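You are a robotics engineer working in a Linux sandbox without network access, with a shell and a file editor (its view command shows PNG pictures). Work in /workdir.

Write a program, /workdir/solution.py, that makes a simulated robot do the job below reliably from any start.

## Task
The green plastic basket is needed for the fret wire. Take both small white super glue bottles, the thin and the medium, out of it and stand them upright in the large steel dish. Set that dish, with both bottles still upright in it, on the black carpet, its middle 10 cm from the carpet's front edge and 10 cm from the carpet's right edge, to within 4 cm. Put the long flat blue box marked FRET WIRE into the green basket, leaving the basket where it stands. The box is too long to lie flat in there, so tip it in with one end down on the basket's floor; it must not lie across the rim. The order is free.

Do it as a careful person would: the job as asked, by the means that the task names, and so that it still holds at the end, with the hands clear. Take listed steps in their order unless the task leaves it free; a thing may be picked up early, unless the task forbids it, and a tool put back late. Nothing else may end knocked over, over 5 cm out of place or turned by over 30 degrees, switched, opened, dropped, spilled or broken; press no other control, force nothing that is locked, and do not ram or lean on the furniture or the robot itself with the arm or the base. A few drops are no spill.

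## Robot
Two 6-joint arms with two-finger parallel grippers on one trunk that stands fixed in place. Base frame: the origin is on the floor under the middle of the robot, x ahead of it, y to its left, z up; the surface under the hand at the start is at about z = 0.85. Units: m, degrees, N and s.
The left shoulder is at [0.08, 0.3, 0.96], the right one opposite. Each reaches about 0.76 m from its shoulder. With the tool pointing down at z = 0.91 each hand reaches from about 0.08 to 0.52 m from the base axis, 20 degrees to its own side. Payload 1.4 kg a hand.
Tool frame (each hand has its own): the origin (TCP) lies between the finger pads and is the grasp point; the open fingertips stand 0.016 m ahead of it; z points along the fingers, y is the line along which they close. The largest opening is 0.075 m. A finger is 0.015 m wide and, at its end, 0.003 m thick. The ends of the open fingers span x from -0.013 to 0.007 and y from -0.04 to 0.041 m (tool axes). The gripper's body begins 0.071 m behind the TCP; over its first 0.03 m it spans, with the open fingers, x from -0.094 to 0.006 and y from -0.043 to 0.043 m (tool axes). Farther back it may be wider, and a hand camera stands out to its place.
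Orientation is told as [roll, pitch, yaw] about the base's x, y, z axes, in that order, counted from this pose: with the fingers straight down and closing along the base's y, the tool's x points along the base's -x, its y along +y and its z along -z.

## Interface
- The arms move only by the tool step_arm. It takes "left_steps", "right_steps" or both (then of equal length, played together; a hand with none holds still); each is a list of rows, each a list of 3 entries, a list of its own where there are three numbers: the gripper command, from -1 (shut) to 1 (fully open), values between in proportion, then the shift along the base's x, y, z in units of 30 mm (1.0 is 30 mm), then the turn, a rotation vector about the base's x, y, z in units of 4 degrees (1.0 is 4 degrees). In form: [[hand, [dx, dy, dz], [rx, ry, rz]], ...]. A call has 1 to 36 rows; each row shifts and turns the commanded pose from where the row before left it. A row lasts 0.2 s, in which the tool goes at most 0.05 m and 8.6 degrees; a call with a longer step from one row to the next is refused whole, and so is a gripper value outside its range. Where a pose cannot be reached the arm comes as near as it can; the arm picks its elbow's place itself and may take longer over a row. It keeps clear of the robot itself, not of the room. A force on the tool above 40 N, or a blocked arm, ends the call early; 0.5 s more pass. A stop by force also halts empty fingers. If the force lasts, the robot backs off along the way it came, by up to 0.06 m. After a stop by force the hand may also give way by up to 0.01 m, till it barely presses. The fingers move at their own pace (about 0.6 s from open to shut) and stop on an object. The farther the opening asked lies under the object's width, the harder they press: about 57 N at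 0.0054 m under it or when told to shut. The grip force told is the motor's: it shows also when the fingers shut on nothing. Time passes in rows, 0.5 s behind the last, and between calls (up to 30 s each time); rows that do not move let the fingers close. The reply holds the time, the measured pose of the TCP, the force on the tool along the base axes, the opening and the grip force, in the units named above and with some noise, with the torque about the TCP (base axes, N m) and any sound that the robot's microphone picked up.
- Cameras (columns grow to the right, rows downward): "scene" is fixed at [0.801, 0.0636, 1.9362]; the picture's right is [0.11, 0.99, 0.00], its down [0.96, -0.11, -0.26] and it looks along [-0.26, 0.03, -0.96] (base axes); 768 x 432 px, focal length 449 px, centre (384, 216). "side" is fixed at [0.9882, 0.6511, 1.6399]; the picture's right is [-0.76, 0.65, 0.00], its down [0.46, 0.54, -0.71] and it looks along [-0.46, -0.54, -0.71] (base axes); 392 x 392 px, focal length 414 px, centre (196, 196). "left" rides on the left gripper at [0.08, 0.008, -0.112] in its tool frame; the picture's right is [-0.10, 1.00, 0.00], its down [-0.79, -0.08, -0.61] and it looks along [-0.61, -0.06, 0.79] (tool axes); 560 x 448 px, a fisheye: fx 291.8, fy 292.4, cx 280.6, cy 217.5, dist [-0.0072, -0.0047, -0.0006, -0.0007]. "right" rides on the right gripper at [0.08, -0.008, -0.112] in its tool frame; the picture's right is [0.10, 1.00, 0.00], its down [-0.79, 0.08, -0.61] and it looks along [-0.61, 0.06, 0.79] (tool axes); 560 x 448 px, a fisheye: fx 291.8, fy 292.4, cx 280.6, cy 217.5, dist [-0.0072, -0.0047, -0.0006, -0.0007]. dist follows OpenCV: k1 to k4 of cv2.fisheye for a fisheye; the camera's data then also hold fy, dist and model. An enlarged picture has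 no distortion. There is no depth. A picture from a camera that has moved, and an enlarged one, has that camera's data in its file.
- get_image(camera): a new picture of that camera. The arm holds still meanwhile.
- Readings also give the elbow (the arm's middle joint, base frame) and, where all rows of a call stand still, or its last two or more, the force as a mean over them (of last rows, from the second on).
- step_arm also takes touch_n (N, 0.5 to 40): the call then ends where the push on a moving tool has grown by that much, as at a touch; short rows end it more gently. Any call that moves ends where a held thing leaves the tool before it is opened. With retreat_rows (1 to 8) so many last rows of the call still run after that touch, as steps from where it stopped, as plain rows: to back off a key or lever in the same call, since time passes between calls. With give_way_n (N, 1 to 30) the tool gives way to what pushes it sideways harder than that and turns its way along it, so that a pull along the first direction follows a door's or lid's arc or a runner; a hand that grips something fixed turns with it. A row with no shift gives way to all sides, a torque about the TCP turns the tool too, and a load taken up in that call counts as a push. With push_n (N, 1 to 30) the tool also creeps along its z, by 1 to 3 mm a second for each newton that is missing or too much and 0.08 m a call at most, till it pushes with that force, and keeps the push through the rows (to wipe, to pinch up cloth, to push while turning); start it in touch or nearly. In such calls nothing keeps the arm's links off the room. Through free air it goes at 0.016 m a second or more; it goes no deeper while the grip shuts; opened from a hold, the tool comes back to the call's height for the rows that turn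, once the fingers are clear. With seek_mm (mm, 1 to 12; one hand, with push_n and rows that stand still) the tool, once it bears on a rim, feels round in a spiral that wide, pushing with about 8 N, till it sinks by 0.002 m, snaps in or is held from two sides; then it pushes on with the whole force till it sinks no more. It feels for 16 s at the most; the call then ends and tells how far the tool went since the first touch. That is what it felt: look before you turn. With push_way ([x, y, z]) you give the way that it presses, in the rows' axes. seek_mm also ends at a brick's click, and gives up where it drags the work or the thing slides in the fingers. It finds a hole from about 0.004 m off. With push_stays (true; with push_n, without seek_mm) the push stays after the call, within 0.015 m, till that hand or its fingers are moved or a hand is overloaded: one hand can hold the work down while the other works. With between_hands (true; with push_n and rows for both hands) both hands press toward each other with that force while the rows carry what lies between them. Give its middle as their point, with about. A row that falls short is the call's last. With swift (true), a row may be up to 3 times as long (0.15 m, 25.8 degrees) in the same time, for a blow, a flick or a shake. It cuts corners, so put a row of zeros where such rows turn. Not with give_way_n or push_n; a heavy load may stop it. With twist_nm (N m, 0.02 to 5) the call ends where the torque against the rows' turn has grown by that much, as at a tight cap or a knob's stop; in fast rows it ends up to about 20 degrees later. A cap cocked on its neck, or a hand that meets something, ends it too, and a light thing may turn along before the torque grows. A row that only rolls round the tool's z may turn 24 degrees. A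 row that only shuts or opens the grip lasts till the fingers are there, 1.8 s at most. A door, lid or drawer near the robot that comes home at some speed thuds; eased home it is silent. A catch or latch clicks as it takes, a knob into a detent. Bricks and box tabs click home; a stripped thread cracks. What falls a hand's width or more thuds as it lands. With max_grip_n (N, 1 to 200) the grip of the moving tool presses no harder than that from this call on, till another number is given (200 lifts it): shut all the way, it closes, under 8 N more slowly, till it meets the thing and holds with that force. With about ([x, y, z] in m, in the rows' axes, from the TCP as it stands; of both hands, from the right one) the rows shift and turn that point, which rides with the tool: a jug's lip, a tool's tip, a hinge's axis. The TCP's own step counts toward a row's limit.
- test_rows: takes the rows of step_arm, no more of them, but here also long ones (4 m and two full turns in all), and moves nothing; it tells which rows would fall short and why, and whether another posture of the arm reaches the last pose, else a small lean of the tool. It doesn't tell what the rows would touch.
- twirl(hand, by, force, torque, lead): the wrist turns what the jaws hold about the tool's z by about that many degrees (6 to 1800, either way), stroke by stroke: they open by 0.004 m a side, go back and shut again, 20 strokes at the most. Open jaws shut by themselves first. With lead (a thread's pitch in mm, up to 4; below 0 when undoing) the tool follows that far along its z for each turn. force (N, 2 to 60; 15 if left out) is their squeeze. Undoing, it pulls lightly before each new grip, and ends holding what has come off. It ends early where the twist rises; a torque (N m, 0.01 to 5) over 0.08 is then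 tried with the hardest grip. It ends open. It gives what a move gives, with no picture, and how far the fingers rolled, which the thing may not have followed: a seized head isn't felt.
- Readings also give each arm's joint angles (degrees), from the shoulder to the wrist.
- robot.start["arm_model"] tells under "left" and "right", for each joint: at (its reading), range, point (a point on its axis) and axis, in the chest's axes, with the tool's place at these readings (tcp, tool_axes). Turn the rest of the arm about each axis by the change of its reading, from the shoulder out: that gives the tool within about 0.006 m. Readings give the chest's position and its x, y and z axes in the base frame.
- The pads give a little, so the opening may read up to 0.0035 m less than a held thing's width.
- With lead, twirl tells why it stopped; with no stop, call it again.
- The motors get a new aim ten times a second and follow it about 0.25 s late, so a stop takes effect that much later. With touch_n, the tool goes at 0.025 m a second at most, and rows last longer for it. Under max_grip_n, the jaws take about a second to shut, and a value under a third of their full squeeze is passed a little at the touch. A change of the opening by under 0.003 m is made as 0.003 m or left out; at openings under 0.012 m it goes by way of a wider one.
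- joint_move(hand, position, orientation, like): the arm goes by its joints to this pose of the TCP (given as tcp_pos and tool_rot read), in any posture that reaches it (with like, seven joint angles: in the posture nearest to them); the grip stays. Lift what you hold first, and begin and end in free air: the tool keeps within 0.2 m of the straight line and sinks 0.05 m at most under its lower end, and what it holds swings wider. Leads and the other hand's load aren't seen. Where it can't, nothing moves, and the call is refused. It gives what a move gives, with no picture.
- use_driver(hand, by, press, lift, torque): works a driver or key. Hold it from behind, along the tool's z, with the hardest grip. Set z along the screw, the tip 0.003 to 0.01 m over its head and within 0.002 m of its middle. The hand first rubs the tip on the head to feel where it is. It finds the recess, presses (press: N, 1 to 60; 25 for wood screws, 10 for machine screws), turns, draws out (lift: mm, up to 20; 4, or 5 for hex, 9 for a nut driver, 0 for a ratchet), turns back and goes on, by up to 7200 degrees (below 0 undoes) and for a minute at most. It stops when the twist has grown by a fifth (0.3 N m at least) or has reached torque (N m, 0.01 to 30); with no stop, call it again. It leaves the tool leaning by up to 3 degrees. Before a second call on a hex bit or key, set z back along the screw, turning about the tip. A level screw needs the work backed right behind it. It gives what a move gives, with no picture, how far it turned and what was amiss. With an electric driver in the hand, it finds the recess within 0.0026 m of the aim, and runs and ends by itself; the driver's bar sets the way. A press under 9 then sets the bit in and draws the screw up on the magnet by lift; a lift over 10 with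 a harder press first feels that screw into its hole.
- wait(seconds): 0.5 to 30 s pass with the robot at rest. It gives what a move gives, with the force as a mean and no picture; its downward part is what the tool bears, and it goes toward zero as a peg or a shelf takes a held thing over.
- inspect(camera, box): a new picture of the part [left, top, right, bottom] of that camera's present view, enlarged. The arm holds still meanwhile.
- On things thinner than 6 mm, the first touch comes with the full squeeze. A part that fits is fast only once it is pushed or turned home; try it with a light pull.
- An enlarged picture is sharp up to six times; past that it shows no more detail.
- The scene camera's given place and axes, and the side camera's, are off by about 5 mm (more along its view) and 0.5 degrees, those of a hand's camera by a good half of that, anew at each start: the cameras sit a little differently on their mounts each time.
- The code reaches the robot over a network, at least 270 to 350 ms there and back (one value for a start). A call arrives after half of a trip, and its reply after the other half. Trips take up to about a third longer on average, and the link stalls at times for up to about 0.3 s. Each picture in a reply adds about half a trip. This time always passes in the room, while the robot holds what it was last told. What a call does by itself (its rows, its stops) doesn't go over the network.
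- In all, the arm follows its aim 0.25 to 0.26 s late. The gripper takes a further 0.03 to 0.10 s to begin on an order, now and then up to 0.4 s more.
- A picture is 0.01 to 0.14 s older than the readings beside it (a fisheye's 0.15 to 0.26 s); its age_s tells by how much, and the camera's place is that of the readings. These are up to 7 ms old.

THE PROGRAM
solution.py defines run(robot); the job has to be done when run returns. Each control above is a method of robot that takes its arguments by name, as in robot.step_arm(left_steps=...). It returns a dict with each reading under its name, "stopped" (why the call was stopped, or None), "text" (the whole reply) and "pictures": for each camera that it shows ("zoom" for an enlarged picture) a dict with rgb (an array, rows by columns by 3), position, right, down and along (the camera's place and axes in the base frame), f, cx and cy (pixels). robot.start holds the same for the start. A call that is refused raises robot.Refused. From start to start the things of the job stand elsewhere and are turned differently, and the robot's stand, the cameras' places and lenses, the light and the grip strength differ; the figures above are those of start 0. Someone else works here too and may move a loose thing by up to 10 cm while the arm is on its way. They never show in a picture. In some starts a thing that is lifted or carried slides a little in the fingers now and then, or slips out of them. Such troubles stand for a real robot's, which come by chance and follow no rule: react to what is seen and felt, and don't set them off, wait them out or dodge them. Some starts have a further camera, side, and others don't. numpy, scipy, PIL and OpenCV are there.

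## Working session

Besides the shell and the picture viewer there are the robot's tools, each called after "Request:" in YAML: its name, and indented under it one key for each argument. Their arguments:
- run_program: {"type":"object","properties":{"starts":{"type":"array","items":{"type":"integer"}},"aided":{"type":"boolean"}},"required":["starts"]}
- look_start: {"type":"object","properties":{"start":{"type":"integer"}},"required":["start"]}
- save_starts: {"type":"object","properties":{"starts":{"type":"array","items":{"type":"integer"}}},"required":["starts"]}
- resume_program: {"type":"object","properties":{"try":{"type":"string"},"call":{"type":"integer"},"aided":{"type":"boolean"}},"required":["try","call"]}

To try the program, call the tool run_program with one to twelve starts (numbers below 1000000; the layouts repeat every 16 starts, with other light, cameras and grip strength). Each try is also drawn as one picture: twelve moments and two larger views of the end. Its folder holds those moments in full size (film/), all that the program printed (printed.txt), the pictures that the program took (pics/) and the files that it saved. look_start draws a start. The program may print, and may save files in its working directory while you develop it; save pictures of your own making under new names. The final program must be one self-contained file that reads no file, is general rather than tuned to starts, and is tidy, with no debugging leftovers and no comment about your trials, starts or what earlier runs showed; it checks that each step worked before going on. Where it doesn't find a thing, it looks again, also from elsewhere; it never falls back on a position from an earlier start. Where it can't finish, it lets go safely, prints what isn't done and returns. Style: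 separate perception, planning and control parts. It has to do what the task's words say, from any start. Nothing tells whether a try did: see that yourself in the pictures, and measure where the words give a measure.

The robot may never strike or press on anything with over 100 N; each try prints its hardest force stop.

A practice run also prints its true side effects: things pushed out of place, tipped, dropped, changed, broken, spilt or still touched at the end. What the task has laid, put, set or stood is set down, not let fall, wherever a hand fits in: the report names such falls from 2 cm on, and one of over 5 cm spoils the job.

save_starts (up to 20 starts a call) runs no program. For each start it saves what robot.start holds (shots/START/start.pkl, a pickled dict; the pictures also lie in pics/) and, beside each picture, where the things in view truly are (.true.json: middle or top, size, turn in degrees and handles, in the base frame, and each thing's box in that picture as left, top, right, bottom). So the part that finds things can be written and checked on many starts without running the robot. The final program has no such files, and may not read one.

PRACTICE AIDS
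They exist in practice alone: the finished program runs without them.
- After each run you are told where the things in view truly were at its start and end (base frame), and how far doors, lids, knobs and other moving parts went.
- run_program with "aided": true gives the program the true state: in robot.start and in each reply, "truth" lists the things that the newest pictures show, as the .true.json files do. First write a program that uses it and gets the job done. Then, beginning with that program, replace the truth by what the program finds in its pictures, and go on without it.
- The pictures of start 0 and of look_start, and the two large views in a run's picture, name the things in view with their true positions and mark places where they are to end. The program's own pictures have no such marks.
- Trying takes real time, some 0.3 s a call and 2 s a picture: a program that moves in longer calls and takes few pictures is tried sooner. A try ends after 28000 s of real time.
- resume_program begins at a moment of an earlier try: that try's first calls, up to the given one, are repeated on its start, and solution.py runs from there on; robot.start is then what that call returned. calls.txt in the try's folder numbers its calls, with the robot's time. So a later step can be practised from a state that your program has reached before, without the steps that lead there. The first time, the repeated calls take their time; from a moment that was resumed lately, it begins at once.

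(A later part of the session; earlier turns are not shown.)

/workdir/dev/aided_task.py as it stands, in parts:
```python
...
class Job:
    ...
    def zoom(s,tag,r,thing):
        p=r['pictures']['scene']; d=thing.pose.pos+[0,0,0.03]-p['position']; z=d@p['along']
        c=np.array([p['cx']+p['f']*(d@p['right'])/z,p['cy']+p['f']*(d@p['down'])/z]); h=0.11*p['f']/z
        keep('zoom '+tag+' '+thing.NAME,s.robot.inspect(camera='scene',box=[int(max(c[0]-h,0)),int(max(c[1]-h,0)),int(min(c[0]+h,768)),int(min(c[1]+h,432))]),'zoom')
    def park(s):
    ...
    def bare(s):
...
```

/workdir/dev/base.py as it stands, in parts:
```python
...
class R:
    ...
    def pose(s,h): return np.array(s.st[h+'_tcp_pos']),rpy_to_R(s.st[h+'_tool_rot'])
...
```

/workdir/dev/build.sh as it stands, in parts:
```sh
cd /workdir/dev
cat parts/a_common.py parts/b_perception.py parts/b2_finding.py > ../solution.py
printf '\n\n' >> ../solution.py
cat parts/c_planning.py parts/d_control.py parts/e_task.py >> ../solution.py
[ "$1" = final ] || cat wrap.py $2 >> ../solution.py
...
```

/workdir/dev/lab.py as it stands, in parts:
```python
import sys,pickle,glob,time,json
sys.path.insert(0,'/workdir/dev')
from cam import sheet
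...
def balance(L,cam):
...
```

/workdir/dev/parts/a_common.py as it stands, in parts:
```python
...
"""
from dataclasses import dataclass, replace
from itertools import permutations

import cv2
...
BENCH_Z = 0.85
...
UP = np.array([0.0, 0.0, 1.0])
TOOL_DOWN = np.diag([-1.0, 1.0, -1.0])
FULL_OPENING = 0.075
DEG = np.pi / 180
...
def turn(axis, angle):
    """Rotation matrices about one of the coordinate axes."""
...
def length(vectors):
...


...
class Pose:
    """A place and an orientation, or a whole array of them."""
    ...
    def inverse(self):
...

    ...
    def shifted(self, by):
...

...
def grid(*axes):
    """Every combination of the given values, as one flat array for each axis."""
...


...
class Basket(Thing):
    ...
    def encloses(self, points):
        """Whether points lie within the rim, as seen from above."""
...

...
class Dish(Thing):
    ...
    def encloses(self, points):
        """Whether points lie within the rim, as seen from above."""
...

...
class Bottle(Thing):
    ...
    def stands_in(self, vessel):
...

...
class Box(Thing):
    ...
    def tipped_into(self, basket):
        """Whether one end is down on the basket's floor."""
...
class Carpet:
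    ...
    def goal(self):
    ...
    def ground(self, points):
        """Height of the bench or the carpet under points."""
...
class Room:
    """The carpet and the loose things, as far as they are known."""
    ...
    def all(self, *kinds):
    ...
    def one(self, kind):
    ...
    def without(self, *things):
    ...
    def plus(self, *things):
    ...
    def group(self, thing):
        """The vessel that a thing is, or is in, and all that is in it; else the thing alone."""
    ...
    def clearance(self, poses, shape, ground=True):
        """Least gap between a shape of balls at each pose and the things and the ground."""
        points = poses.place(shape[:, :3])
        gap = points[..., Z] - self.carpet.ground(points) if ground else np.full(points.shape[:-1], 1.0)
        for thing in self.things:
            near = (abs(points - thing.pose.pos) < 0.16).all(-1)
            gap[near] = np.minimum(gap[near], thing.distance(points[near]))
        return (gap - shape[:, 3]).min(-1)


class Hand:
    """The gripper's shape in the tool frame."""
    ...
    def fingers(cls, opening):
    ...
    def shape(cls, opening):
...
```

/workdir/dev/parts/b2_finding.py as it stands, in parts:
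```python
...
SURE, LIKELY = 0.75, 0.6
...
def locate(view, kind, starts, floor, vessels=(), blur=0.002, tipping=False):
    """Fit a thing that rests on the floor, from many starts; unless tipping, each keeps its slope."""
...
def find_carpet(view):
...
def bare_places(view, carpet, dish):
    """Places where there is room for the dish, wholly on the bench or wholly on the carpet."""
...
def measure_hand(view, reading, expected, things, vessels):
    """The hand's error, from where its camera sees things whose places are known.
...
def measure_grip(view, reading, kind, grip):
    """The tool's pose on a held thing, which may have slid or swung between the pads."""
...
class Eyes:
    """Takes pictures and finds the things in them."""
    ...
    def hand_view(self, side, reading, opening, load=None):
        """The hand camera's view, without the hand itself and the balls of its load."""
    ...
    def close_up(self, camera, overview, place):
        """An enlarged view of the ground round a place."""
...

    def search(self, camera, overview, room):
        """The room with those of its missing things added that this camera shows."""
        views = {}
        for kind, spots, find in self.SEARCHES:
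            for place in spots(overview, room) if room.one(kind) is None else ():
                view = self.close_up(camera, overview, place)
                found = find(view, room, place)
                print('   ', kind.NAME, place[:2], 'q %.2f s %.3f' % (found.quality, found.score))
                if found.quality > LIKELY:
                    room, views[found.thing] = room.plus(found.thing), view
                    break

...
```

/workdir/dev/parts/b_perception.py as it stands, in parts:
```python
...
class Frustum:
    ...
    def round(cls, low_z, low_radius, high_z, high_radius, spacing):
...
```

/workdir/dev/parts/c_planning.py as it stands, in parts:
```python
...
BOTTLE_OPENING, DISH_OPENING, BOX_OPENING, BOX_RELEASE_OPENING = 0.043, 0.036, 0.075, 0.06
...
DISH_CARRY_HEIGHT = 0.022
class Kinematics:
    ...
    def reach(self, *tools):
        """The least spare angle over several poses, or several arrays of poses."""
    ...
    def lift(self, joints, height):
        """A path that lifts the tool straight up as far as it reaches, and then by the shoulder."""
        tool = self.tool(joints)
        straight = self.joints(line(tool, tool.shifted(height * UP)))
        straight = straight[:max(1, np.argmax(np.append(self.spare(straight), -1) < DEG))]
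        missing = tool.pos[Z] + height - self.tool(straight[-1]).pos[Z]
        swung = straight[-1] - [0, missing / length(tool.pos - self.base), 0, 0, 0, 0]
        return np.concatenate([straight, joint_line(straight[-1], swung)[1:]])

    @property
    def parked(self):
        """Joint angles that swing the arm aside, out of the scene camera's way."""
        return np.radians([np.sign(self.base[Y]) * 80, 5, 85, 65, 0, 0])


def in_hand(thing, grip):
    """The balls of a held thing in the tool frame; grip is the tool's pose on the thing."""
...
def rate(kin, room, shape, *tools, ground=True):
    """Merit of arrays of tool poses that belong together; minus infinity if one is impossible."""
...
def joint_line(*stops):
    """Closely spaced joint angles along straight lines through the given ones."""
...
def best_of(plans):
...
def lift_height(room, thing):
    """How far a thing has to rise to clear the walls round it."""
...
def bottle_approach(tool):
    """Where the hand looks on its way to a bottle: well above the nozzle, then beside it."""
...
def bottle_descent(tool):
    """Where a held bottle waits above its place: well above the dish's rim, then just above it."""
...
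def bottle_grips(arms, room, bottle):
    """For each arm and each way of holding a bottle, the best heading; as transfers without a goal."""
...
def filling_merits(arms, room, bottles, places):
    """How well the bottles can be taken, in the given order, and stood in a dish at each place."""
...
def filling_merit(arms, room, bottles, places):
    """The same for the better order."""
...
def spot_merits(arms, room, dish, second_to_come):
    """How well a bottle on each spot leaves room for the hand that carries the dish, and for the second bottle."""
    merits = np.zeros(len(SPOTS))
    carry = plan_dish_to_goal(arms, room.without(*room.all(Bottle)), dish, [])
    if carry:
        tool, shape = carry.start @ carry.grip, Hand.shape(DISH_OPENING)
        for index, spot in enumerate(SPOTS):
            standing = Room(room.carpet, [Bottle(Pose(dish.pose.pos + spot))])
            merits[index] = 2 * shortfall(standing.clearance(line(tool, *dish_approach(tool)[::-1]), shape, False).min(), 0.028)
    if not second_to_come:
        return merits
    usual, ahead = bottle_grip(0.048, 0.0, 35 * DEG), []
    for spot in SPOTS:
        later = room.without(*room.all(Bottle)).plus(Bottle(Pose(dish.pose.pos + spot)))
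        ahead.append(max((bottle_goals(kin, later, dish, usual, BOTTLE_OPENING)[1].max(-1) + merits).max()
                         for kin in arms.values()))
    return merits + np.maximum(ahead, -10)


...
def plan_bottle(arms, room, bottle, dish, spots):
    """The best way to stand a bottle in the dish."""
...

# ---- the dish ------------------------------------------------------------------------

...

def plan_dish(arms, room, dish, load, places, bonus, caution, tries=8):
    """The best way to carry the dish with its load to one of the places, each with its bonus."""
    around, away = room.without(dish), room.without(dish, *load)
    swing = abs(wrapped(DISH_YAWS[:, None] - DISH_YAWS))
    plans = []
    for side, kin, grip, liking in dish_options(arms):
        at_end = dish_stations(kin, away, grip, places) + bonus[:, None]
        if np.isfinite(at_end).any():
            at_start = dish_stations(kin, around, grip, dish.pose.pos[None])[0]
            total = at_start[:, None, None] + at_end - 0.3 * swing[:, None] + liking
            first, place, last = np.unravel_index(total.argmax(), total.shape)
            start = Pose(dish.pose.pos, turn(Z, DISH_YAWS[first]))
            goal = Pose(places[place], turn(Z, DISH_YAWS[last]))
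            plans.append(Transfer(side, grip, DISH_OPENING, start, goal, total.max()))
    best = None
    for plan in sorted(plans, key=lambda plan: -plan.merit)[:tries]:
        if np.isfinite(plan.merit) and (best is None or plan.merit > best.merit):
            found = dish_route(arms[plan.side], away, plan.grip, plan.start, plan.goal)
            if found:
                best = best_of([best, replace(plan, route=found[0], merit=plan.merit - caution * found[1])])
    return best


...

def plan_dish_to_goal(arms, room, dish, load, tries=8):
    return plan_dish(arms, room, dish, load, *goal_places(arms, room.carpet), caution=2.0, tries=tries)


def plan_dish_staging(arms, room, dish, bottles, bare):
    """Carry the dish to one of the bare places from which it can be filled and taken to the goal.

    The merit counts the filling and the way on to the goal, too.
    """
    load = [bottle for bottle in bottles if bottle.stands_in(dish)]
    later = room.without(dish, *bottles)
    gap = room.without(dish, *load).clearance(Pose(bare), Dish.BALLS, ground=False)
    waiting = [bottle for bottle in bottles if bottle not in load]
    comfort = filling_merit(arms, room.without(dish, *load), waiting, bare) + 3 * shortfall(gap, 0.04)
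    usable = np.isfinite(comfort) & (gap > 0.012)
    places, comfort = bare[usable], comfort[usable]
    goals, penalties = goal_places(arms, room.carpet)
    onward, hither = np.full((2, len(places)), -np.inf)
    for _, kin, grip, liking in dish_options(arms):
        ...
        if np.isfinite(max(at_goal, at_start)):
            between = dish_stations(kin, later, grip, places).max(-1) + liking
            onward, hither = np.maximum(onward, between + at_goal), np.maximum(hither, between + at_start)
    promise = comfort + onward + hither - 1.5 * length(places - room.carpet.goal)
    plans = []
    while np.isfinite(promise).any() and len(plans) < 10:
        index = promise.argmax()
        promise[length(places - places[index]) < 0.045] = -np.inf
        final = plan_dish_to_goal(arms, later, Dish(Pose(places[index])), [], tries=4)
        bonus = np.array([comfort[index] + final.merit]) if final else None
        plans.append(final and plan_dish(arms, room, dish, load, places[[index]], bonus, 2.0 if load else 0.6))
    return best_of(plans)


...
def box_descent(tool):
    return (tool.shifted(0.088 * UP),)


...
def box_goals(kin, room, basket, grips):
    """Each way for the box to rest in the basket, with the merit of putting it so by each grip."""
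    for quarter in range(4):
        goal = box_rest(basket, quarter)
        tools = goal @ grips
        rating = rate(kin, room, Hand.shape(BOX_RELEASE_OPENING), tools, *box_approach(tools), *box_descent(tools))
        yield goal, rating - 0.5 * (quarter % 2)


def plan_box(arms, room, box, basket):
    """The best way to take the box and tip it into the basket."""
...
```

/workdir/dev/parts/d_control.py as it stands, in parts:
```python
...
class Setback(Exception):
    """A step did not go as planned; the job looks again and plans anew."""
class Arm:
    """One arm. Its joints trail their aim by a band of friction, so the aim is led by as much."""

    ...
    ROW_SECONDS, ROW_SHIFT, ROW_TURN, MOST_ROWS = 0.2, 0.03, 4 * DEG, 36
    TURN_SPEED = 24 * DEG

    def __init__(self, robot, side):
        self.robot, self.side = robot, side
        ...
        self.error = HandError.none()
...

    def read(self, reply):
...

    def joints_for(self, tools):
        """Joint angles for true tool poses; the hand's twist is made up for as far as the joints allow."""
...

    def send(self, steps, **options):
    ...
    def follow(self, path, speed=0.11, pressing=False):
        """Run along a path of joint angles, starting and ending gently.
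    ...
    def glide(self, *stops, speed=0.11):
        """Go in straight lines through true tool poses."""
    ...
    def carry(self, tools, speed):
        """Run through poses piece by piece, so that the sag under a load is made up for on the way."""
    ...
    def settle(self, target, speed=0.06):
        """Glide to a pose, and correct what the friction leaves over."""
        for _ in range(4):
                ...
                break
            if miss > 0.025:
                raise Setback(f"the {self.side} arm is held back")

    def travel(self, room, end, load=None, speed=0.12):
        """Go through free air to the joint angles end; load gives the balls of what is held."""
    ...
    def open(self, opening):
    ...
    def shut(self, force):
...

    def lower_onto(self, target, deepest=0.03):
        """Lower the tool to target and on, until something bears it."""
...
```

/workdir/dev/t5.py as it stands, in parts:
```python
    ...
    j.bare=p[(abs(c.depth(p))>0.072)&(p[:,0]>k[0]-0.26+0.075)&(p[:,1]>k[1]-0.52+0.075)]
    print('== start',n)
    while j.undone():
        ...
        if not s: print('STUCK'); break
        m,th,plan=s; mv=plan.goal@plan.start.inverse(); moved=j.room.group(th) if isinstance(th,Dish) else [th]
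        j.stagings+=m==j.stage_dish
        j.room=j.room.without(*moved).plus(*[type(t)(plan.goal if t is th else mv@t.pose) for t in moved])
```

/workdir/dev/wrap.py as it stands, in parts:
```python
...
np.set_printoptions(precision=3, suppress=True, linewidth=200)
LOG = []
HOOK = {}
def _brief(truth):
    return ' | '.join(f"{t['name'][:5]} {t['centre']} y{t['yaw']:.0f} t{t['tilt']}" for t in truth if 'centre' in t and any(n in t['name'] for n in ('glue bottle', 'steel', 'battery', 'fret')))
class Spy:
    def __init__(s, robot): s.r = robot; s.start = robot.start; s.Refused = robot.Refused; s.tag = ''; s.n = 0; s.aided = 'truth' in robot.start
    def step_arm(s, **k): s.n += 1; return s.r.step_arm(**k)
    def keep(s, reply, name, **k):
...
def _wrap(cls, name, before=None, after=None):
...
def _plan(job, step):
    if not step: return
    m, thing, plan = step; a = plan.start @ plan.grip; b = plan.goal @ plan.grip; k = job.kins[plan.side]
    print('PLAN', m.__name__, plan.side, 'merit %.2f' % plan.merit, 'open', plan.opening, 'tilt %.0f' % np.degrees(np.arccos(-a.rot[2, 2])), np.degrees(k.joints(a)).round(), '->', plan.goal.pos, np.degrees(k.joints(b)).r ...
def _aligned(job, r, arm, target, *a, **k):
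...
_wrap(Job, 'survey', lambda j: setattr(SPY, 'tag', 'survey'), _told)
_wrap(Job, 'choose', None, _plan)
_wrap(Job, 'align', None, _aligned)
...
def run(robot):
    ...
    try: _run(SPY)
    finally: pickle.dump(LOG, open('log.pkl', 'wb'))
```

```bash
cd /workdir/dev && python3 - <<'E'
d=open('parts/d_control.py').read()
d=d.replace('''            if miss > 0.025:
                raise''','''            if miss > 0.025 and self.opening > 0:
                raise''')
d=d.replace('''        """Glide to a pose, and correct what the friction leaves over."""''','''        """Glide to a pose, and correct what the friction and the weight of a load leave over."""''')
i=d.index('    def lower_onto(')
d=d[:i]+'''    def holds(self):
        """Whether there is something between the shut fingers."""
        if self.opening == 0:
            self.send([(np.zeros(3), np.zeros(3))] * 3)
        return self.opening == 0 and self.width > 0.0015

    def lower_onto(self, target, sag=0.0, deepest=0.03):
        """Lower the tool to target and on, until something bears it.

        The arm then falls short of its aim: by its friction, and by the sag that a load had caused.
        """
        self.settle(target.shifted(0.014 * UP), speed=0.04)
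        wanted = self.joints
        lags = []
        for depth in np.arange(-0.006, deepest + sag, 0.004):
            below = target.shifted(-depth * UP)
            path = joint_line(wanted, self.joints_for(below))
            self.follow(path, speed=0.02, pressing=True)
            wanted = path[-1]
            lags.append(round(1000 * (self.tool.pos[Z] - below.pos[Z])))
            if self.tool.pos[Z] - below.pos[Z] > self.BORNE + sag:
                print('   borne at %.4f' % (self.tool.pos[Z] - target.pos[Z]), lags)
                eased = 0.7 * self.BORNE / (self.BORNE + sag)
                self.follow(joint_line(wanted, wanted + eased * (self.joints - wanted)), 0.02, pressing=True)
                self.aim = self.joints + self.lead
                return
        raise Setback(f"the {self.side} hand feels no ground")


'''
d=d.replace('''    TURN_SPEED = 24 * DEG
''','''    TURN_SPEED = 24 * DEG
    BORNE = 0.010
''')
d=d.replace('''    def joints_for(self''','''    @property
    def parked(self):
        return abs(self.joints - self.kin.parked).max() < 5 * DEG

    def joints_for(self''')
open('parts/d_control.py','w').write(d)

c=open('parts/c_planning.py').read()
c=c.replace('''# ---- the dish ---''','''def plan_relay(arms, room, bottle, dish, spots, bare):
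    """Lay a bottle that cannot be stood up from where it is on a bare place, from which it can.

    The merit counts the standing up, too.
    """
    others = room.without(bottle)
    plans = []
    for plan in bottle_grips(arms, room, bottle)[:12]:
        kin, pointing = arms[plan.side], plan.grip.rot[:, Z]
        place, swerve = grid(np.arange(len(bare)), np.arange(-60, 61, 20) * DEG)
        inward = kin.base - bare[place]
        lying = Pose(bare[place] + Bottle.LENGTH / 2 * UP, turn(Z, np.arctan2(inward[:, Y], inward[:, X]) + swerve))
        goals = lying @ Pose([-0.045, 0, 0], turn(Y, np.pi / 2) @ turn(Z, -np.arctan2(pointing[Y], pointing[X])))
        tools = goals @ plan.grip
        again = lying @ Pose([0, 0, 0.005], turn(Z, np.pi) @ turn(Y, -35 * DEG) @ turn(Z, np.pi) @ TOOL_DOWN)
        rating = (rate(kin, others, Hand.shape(plan.opening), tools, *bottle_descent(tools), *bottle_approach(tools))
                  + rate(kin, others, Hand.shape(BOTTLE_OPENING), again, *bottle_approach(again), ground=False)
                  - 0.5 * abs(swerve) - 2 * length(bare[place] - dish.pose.pos))
        if len(rating):
            plans.append(replace(plan, goal=goals[rating.argmax()], merit=plan.merit + rating.max()))
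    best = None
    for plan in sorted(plans, key=lambda plan: -plan.merit)[:4]:
        if np.isfinite(plan.merit) and (best is None or plan.merit > best.merit):
            laid = Bottle(plan.goal)
            onward = plan_bottle(arms, others.plus(laid), laid, dish, spots)
            best = best_of([best, onward and replace(plan, merit=plan.merit + onward.merit)])
    return best


# ---- the dish ---''')
open('parts/c_planning.py','w').write(c)

p='parts/b2_finding.py'; s=open(p).read()
s=s.replace('''    def search(self''','''    def confirms(self, thing):
        """Whether a fixed camera sees enough of a thing, partly hidden as it may be, at its place."""
        for camera in [name for name in ("scene", "side") if name in self.balances]:
            view = self.close_up(camera, self.overview(camera), thing.pose.pos)
            starts = around(thing.pose.pos, 0.006 if camera == "scene" else 0.018, 0.003, [thing.pose.yaw])
            found = locate(view, type(thing), starts, lambda _: thing.pose.pos[Z])
            print('   confirms', camera, 'q %.2f' % found.quality, (found.thing.xy - thing.xy) * 1000)
            if found.quality > 0.4:
                return True
        return False

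    def search(self''')
open(p,'w').write(s)
E
cat > parts/e_task.py <<'E'
# ======================================================================================
# The job: look, choose the next step, carry it out, and look again
# ======================================================================================

GOAL_TOLERANCE = 0.032
MOST_STEPS = 18
MOST_STAGINGS = 3


@dataclass
class Handling:
    """How a kind of thing is taken and let go."""

    approach: Callable
    force: float
    widths: tuple
    release: tuple
    sag: float = 0.0


HANDLING = {
    Bottle: Handling(bottle_approach, 15, (0.022, 0.032), (0.037, BOTTLE_OPENING)),
    Dish: Handling(dish_approach, 40, (0.0015, 0.012), (0.015, DISH_OPENING), sag=0.014),
    Box: Handling(box_approach, 25, (0.044, 0.055), (BOX_RELEASE_OPENING,)),
}


class Job:
    def __init__(self, robot):
        self.eyes = Eyes(robot)
        self.arms = {side: Arm(robot, side) for side in ("left", "right")}
        self.kins = {side: arm.kin for side, arm in self.arms.items()}
        self.room = Room(None, [])
        self.bare = np.zeros((0, 3))
        self.stagings = 0

    # ---- looking ---------------------------------------------------------------------

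    def park(self):
        for arm in self.arms.values():
            if not arm.parked:
                arm.travel(self.room, arm.kin.parked, speed=0.16)

    def viewpoints(self):
        """The cameras in the order in which they are tried; a hand's is first held over the bench."""
        yield from (camera for camera in ("scene", "side", "scene") if camera in self.eyes.balances)
        for side, arm in self.arms.items():
            lookout = Pose([0.34, arm.kin.base[Y] / 2, 1.08], turn(Y, -10 * DEG) @ TOOL_DOWN)
            arm.travel(self.room, arm.joints_for(lookout))
            yield side
            self.park()

    def survey(self):
        """With the arms out of the way, find everything anew."""
        self.park()
        room = Room(self.room.carpet, [])
        for camera in self.viewpoints():
            overview = self.eyes.overview(camera)
            room = self.eyes.search(camera, overview, room)
            if camera == "scene" and room.one(Dish):
                self.bare = bare_places(overview, room.carpet, room.one(Dish))
            if room.complete:
                break
        self.room = room

    def align(self, arm, target, allowed, load=None):
        """Correct the hand's error by its camera's view of target; tell whether that is where it was."""
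        view = self.eyes.hand_view(arm.side, arm.reading, arm.width, load)
        error, qualities = measure_hand(view, arm.reading, arm.error, self.room.group(target), self.room.vessels)
        change = length(error.shift - arm.error.shift)
        print('   align', target.NAME, (error.shift * 1000).round(1), np.degrees(error.twist).round(1), 'change %.1f' % (change * 1000), np.round(qualities, 2))
        if qualities[0] < 0.5 or change > allowed:
            return False
        arm.error = error
        return True

    # ---- taking, carrying and setting down -------------------------------------------

    def take(self, arm, thing, plan):
        """Go to a thing, looking twice on the way, and grip it."""
        handling, tool = HANDLING[type(thing)], plan.start @ plan.grip
        far, near = handling.approach(tool)
        arm.open(plan.opening)
        arm.travel(self.room, arm.joints_for(far))
        for allowed in (0.035, 0.012):
            if not self.align(arm, thing, allowed):
                raise Setback(f"the {thing.NAME} is no longer where it was seen")
            arm.settle(near)
        if isinstance(thing, Box) and thing.flat:
            arm.lower_onto(tool)
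        else:
            arm.settle(tool, 0.04)
        arm.shut(handling.force)
        print('   width', arm.width)
        if not handling.widths[0] < arm.width < handling.widths[1]:
            arm.open(plan.opening)
            arm.glide(near, far, speed=0.05)
            raise Setback(f"the fingers missed the {thing.NAME}")

    def carry_bottle(self, arm, plan):
        load, dish = in_hand(Bottle, plan.grip), self.room.one(Dish)
        high, low = bottle_descent(plan.goal @ plan.grip)
        arm.travel(self.room, arm.joints_for(high), load, speed=0.1)
        if dish.encloses(plan.goal.pos) and not self.align(arm, dish, 0.025, load):
            raise Setback("the dish is no longer where it was seen")
        arm.glide(high, low, speed=0.05)
        return plan.grip

    def carry_dish(self, arm, plan):
        tools = plan.route @ plan.grip
        arm.settle(tools[0], 0.025)
        arm.carry(tools, 0.05)
        return plan.grip

    def carry_box(self, arm, plan):
        basket = self.room.one(Basket)
        arm.travel(self.room, arm.joints_for(box_descent(plan.goal @ plan.grip)), in_hand(Box, plan.grip), speed=0.1)
        grip, quality = measure_grip(self.eyes.hand_view(arm.side, arm.reading, arm.width), arm.reading, Box, plan.grip)
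        tool = plan.goal @ grip
        if quality < SURE or arm.kin.reach(tool, box_descent(tool)) < 0:
            grip = plan.grip
        if not self.align(arm, basket, 0.016, in_hand(Box, grip)) and not self.eyes.confirms(basket):
            raise Setback("the basket is no longer where it was seen")
        arm.settle(box_descent(plan.goal @ grip))
        return grip

    def set_down(self, arm, kind, place, grip):
        """Lower the held thing until it is borne, open the fingers and draw back."""
        handling = HANDLING[kind]
        arm.lower_onto(place @ grip, handling.sag)
        for opening in handling.release:
            arm.open(opening)
        arm.glide(*handling.approach(arm.tool)[::-1], speed=0.05)

    def move(self, thing, plan):
        """Carry out a transfer; if that fails with the thing in hand, put it back."""
        arm, kind = self.arms[plan.side], type(thing)
        riding = self.room.group(thing) if kind is Dish else [thing]
        height = DISH_CARRY_HEIGHT if kind is Dish else lift_height(self.room, thing)
        self.take(arm, thing, plan)
        error_at_start, self.room = arm.error, self.room.without(*riding)
        try:
            if kind is not Dish:
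                arm.lift(height)
            grip = {Bottle: self.carry_bottle, Dish: self.carry_dish, Box: self.carry_box}[kind](arm, plan)
            self.set_down(arm, kind, plan.goal, grip)
        except Setback:
            if arm.holds():
                arm.error = error_at_start
                above = (plan.start @ plan.grip).shifted(height * UP)
                arm.travel(self.room, arm.joints_for(above), in_hand(kind, plan.grip), speed=0.06)
                self.set_down(arm, kind, plan.start, plan.grip)
                self.room = self.room.plus(*riding)
            raise
        moved = plan.goal @ plan.start.inverse()
        self.room = self.room.plus(*(type(rider)(plan.goal if rider is thing else moved @ rider.pose) for rider in riding))

    def withdraw(self):
        """After a setback, lower whatever is still held until it is borne, and lift the hand clear."""
        for arm in self.arms.values():
            if arm.holds():
                with suppress(Setback):
                    arm.lower_onto(arm.tool.shifted(-0.014 * UP), deepest=0.15)
                arm.open(min(arm.width + 0.012, FULL_OPENING))
            if not arm.parked:
                arm.lift(0.07, 0.05)

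    # ---- choosing --------------------------------------------------------------------

    def undone(self):
        """What the last survey shows is still to be done."""
        room = self.room
        basket, dish, box = room.one(Basket), room.one(Dish), room.one(Box)
        checks = {
            "both bottles upright in the dish": dish and sum(b.stands_in(dish) for b in room.all(Bottle)) == 2,
            "the dish at its place on the carpet": dish and length(dish.xy - room.carpet.goal[:2]) < GOAL_TOLERANCE,
            "the box tipped into the basket": box and basket and box.tipped_into(basket),
        }
        return [name for name, done in checks.items() if not done]

    def choose_bottle(self, dish, waiting):
        room, arms = self.room, self.kins
        spots = spot_merits(arms, room, dish, len(waiting) > 1)
        order = max(permutations(waiting), key=lambda order: filling_merits(arms, room, order, dish.pose.pos[None])[0])
        for bottle in order:
            plan = plan_bottle(arms, room, bottle, dish, spots)
            if not bottle.upright and (plan is None or plan.merit < spots.max() - 5):
                plan = best_of([plan, plan_relay(arms, room, bottle, dish, spots, self.bare)])
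            if plan:
                return bottle, plan
        return None

    def choose_staging(self, dish, to_beat):
        """A move of the dish to a place that suits the rest of the job better, if there is one."""
        plan = self.stagings < MOST_STAGINGS and plan_dish_staging(self.kins, self.room, dish, self.bare)
        return (dish, plan) if plan and plan.merit - 0.3 > to_beat else None

    def choose_for_dish(self, dish):
        """The next step toward a filled dish at its goal, or None."""
        room, arms = self.room, self.kins
        waiting = [bottle for bottle in room.all(Bottle) if not bottle.stands_in(dish)]
        if not waiting and length(dish.xy - room.carpet.goal[:2]) < GOAL_TOLERANCE:
            return None
        final = plan_dish_to_goal(arms, room.without(*waiting), dish)
        if not waiting:
            return (dish, final) if final else self.choose_staging(dish, -np.inf)
        if len(room.group(dish)) == 1 and not self.stagings:
            merit = final.merit + filling_merit(arms, room, waiting, dish.pose.pos[None])[0] if final else -np.inf
            print('   direct merit %.2f' % merit)
            staging = merit < -2.5 and self.choose_staging(dish, merit)
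            if staging:
                return staging
        return self.choose_bottle(dish, waiting) or self.choose_staging(dish, -np.inf)

    def choose_for_box(self, box, basket):
        if box.tipped_into(basket) or any(basket.encloses(bottle.pose.pos) for bottle in self.room.all(Bottle)):
            return None
        plan = plan_box(self.kins, self.room, box, basket)
        return plan and (box, plan)

    def choose(self):
        """The thing to move next and the plan for it, or None."""
        basket, dish, box = (self.room.one(kind) for kind in (Basket, Dish, Box))
        return dish and self.choose_for_dish(dish) or box and basket and self.choose_for_box(box, basket)

    def work(self):
        for arm in self.arms.values():
            arm.lift(0.12, 0.11)
        self.survey()
        for _ in range(MOST_STEPS):
            step = self.choose()
            if not step:
                break
            thing, plan = step
            try:
                self.move(thing, plan)
                self.stagings += isinstance(thing, Dish) and length(plan.goal.pos - self.room.carpet.goal) > GOAL_TOLERANCE
            except Setback as setback:
                print(f"Setback: {setback}.")
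                self.withdraw()
            self.survey()


def run(robot):
    job = Job(robot)
    try:
        job.work()
    except (Setback, robot.Refused) as setback:
        print(f"Giving up: {setback}.")
        with suppress(Setback, robot.Refused):
            job.withdraw()
    undone = job.undone()
    print("Not done: " + "; ".join(undone) + "." if undone else "The job is done.")
E
python3 - <<'E'
import os; os.chdir('/workdir/dev')
a=open('parts/a_common.py').read()
a=a.replace('''from dataclasses import dataclass, replace
from itertools import permutations
''','''from contextlib import suppress
from dataclasses import dataclass, replace
from itertools import permutations
from typing import Callable
''')
a=a.replace('''    @property
    def vessels(self):''','''    @property
    def complete(self):
        return [len(self.all(kind)) for kind in (Basket, Dish, Box, Bottle)] == [1, 1, 1, 2]

    @property
    def vessels(self):''')
a=a.replace('''        gap = points[..., Z] - self.carpet.ground(points) if ground else np.full(points.shape[:-1], 1.0)
''','''        gap = np.full(points.shape[:-1], 1.0)
        if ground:
            gap = points[..., Z] - (self.carpet.ground(points) if self.carpet else BENCH_Z)
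''')
open('parts/a_common.py','w').write(a)
p='parts/b2_finding.py'; s=open(p).read()
s=s.replace('''        views = {}
''','''        if room.carpet is None:
            found = find_carpet(overview)
            if found.quality < LIKELY:
                return room
            room = Room(found.thing, [])
        views = {}
''')
open(p,'w').write(s)
c=open('parts/c_planning.py').read()
c=c.replace("room.without(*room.all(Bottle)), dish, [])","room.without(*room.all(Bottle)), dish)")
c=c.replace('''def plan_dish(arms, room, dish, load, places, bonus, caution, tries=8):
    """The best way to carry the dish with its load to one of the places, each with its bonus."""
    around, away = room.without(dish), room.without(dish, *load)''','''def plan_dish(arms, room, dish, places, bonus, caution, tries=8):
    """The best way to carry the dish with what is in it to one of the places, each with its bonus."""
    around, away = room.without(dish), room.without(*room.group(dish))''')
c=c.replace('''def plan_dish_to_goal(arms, room, dish, load, tries=8):
    return plan_dish(arms, room, dish, load, *goal''','''def plan_dish_to_goal(arms, room, dish, tries=8):
    return plan_dish(arms, room, dish, *goal''')
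c=c.replace("def plan_dish_staging(arms, room, dish, bottles, bare):","def plan_dish_staging(arms, room, dish, bare):")
c=c.replace("    load = [bottle for bottle in bottles if bottle.stands_in(dish)]\n","    bottles, load = room.all(Bottle), room.group(dish)[1:]\n")
c=c.replace('''        final = plan_dish_to_goal(arms, later, Dish(Pose(places[index])), [], tries=4)''','''        staged = Dish(Pose(places[index]))
        final = plan_dish_to_goal(arms, later.plus(staged), staged, tries=4)''')
c=c.replace("plan_dish(arms, room, dish, load, places[[index]]","plan_dish(arms, room, dish, places[[index]]")
c=c.replace("    return (tool.shifted(0.088 * UP),)","    return tool.shifted(0.088 * UP)").replace("*box_descent(tools))","box_descent(tools))")
open('parts/c_planning.py','w').write(c)
w=open('wrap.py').read()
w=w.replace("m, thing, plan = step;","thing, plan = step;").replace("m.__name__","thing.NAME")
w=w.replace('''LOG = []
''','''LOG = []
import builtins
_dbg = open('debug.txt', 'w')
def print(*a, **k):
    builtins.print(*a, **k, file=_dbg, flush=True)
    if str(a[0]).startswith(('Setback', 'Giving', 'Not done', 'The job')): builtins.print(str(a[0])[:110])
''')
w=w.replace("any(n in t['name'] for n in ('glue bottle', 'steel', 'battery', 'fret'))","any(n in t['name'] for n in ('glue bottle', 'steel', 'battery box', 'fret'))")
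w=w.replace("    finally: pickle","    finally:\n        LOG.append(dict(tag='end', camera='', balances=BAL))\n        pickle").replace("HOOK = {}","BAL = {}")
w=w.replace("_wrap(Job, 'choose'","_wrap(Job, 'work', lambda j: BAL.update(j.eyes.balances))\n_wrap(Job, 'choose'")
open('wrap.py','w').write(w)
l=open('lab.py').read()
import re
l=re.sub(r"def balance\(L,cam\):\n.*\n","def balance(L,cam): return L[-1]['balances'][cam]\n",l)
open('lab.py','w').write(l)
t=open('t5.py').read()
t=t.replace("m,th,plan=s;","th,plan=s;").replace("j.stagings+=m==j.stage_dish","j.stagings+=isinstance(th,Dish)").replace("print('== start',n)","solution.print=builtins.print; print=builtins.print; print('== start',n)")
open('t5.py','w').write(t)
E
sh build.sh; (python3 t5.py 0 2 9 > /tmp/a.txt 2>&1 & python3 t5.py 13 15 5 > /tmp/b.txt 2>&1; wait); cat /tmp/a.txt /tmp/b.txt | sed 's/\[[^]]*\] ->/->/; s/\] \[[^]]*\]/]/; s/PLAN //; s/open [0-9.]* //' | paste -sd' ' | sed 's/== /\n/g; s/move_//g; s/merit //g' | cut -c1-420; rm -f debug.txt
```

```text
1871 ../solution.py

start 0    direct -6.90 dish left -4.87 tilt 32 -> [0.5   0.275 0.85 ] top 0.897 cpu 26 bottle left -1.63 tilt 30 -> [0.515 0.25  0.864]  cpu 29 bottle left -0.30 tilt 35 -> [0.486 0.3   0.864]  cpu 31 dish left -1.29 tilt 44 -> [0.73  0.18  0.856] top 0.878 cpu 32 box left -0.61 tilt 20 -> [0.502 0.086 0.901]  cpu 32 
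start 2    direct -7.06 dish right -6.63 tilt 44 -> [0.525 0.175 0.85 ] top 0.957 cpu 52 bottle left -2.24 tilt 35 -> [0.52  0.204 0.864]  cpu 54 bottle left -0.84 tilt 40 -> [0.53  0.146 0.864]  cpu 56 dish left -1.35 tilt 48 -> [0.73  0.13  0.856] top 0.878 cpu 56 box left -0.63 tilt 20 -> [ 0.502 -0.035  0.901]  cpu 57 
start 9    direct -2.26 bottle right -0.80 tilt 30 -> [ 0.504 -0.176  0.864]  cpu 59 bottle right -0.18 tilt 40 -> [ 0.45  -0.196  0.864]  cpu 61 dish left -1.28 tilt 32 -> [0.68  0.18  0.856] top 0.878 cpu 62 box left -0.33 tilt 5 -> [0.452 0.014 0.901]  cpu 62 
start 13    direct -9.75 dish left -7.66 tilt 53 -> [0.55 0.4  0.85] top 0.957 cpu 13 bottle left -1.63 tilt 30 -> [0.565 0.375 0.864]  cpu 14 bottle left -0.31 tilt 45 -> [0.536 0.425 0.864]  cpu 15 dish left -2.97 tilt 53 -> [0.721 0.034 0.856] top 0.878 cpu 15 box left -0.67 tilt 25 -> [0.502 0.01  0.901]  cpu 15 
start 15    direct -inf dish right -6.84 tilt 25 -> [0.45  0.125 0.85 ] top 0.992 cpu 37 bottle right -2.08 tilt 35 -> [0.455 0.096 0.864]  cpu 40 bottle right -0.46 tilt 45 -> [0.436 0.15  0.864]  cpu 42 dish left -1.34 tilt 44 -> [0.73  0.18  0.856] top 0.878 cpu 43 box left -0.67 tilt 25 -> [ 0.502 -0.061  0.901]  cpu 43 
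start 5    direct -1.76 bottle left -0.86 tilt 25 -> [0.463 0.027 0.864]  cpu 48 bottle left -0.22 tilt 40 -> [ 0.473 -0.031  0.864]  cpu 51 dish left -0.85 tilt 25 -> [0.68  0.23  0.856] top 0.878 cpu 53 box left -0.58 tilt 5 -> [0.452 0.132 0.901]  cpu 53
```

```bash
cd /workdir/dev && cat > summ.py <<'E'
import sys,glob,re
for d in sorted(glob.glob('/workdir/runs/'+sys.argv[1]),key=lambda s:(s.split('/')[-1][:3],int(s.split('start')[-1]))):
    try: L=open(d+'/debug.txt').read().splitlines()
    except FileNotFoundError: print(d,'no debug'); continue
    out=[]
    for l in L:
        if l.startswith('PLAN'): p=l.split(); out.append('\n  %s %s m%s'%(p[1],p[2][0].upper(),p[4])+(' top'+l.split('top ')[1][:5] if 'top' in l else ''))
        elif 'align' in l: out.append('a%s/%s'%(l.split('change ')[1].split()[0].split('.')[0],l.split('[')[-1].split()[0].strip(']')[1:4]))
        elif 'borne' in l: out.append('b%.0f'%(1000*float(l.split()[2])))
        elif 'TRUE down' in l:
            t=[(x.split()[-1],x.split('[')[1].split(']')[0].split(', ')[2]) for x in l.split('|')]; out.append('down('+','.join(a[1:] for a,b in t)+')')
        elif 'grip' in l: out.append('g'+l.split(']')[1].replace(' q ','/').strip())
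        elif l.startswith(('Setback','Giving','Not','The job')) or 'confirms' in l: out.append('<'+l.strip()[:70]+'>')
    print(d.split('/')[-1],' '.join(out))
E
```

```text
(no output)
```

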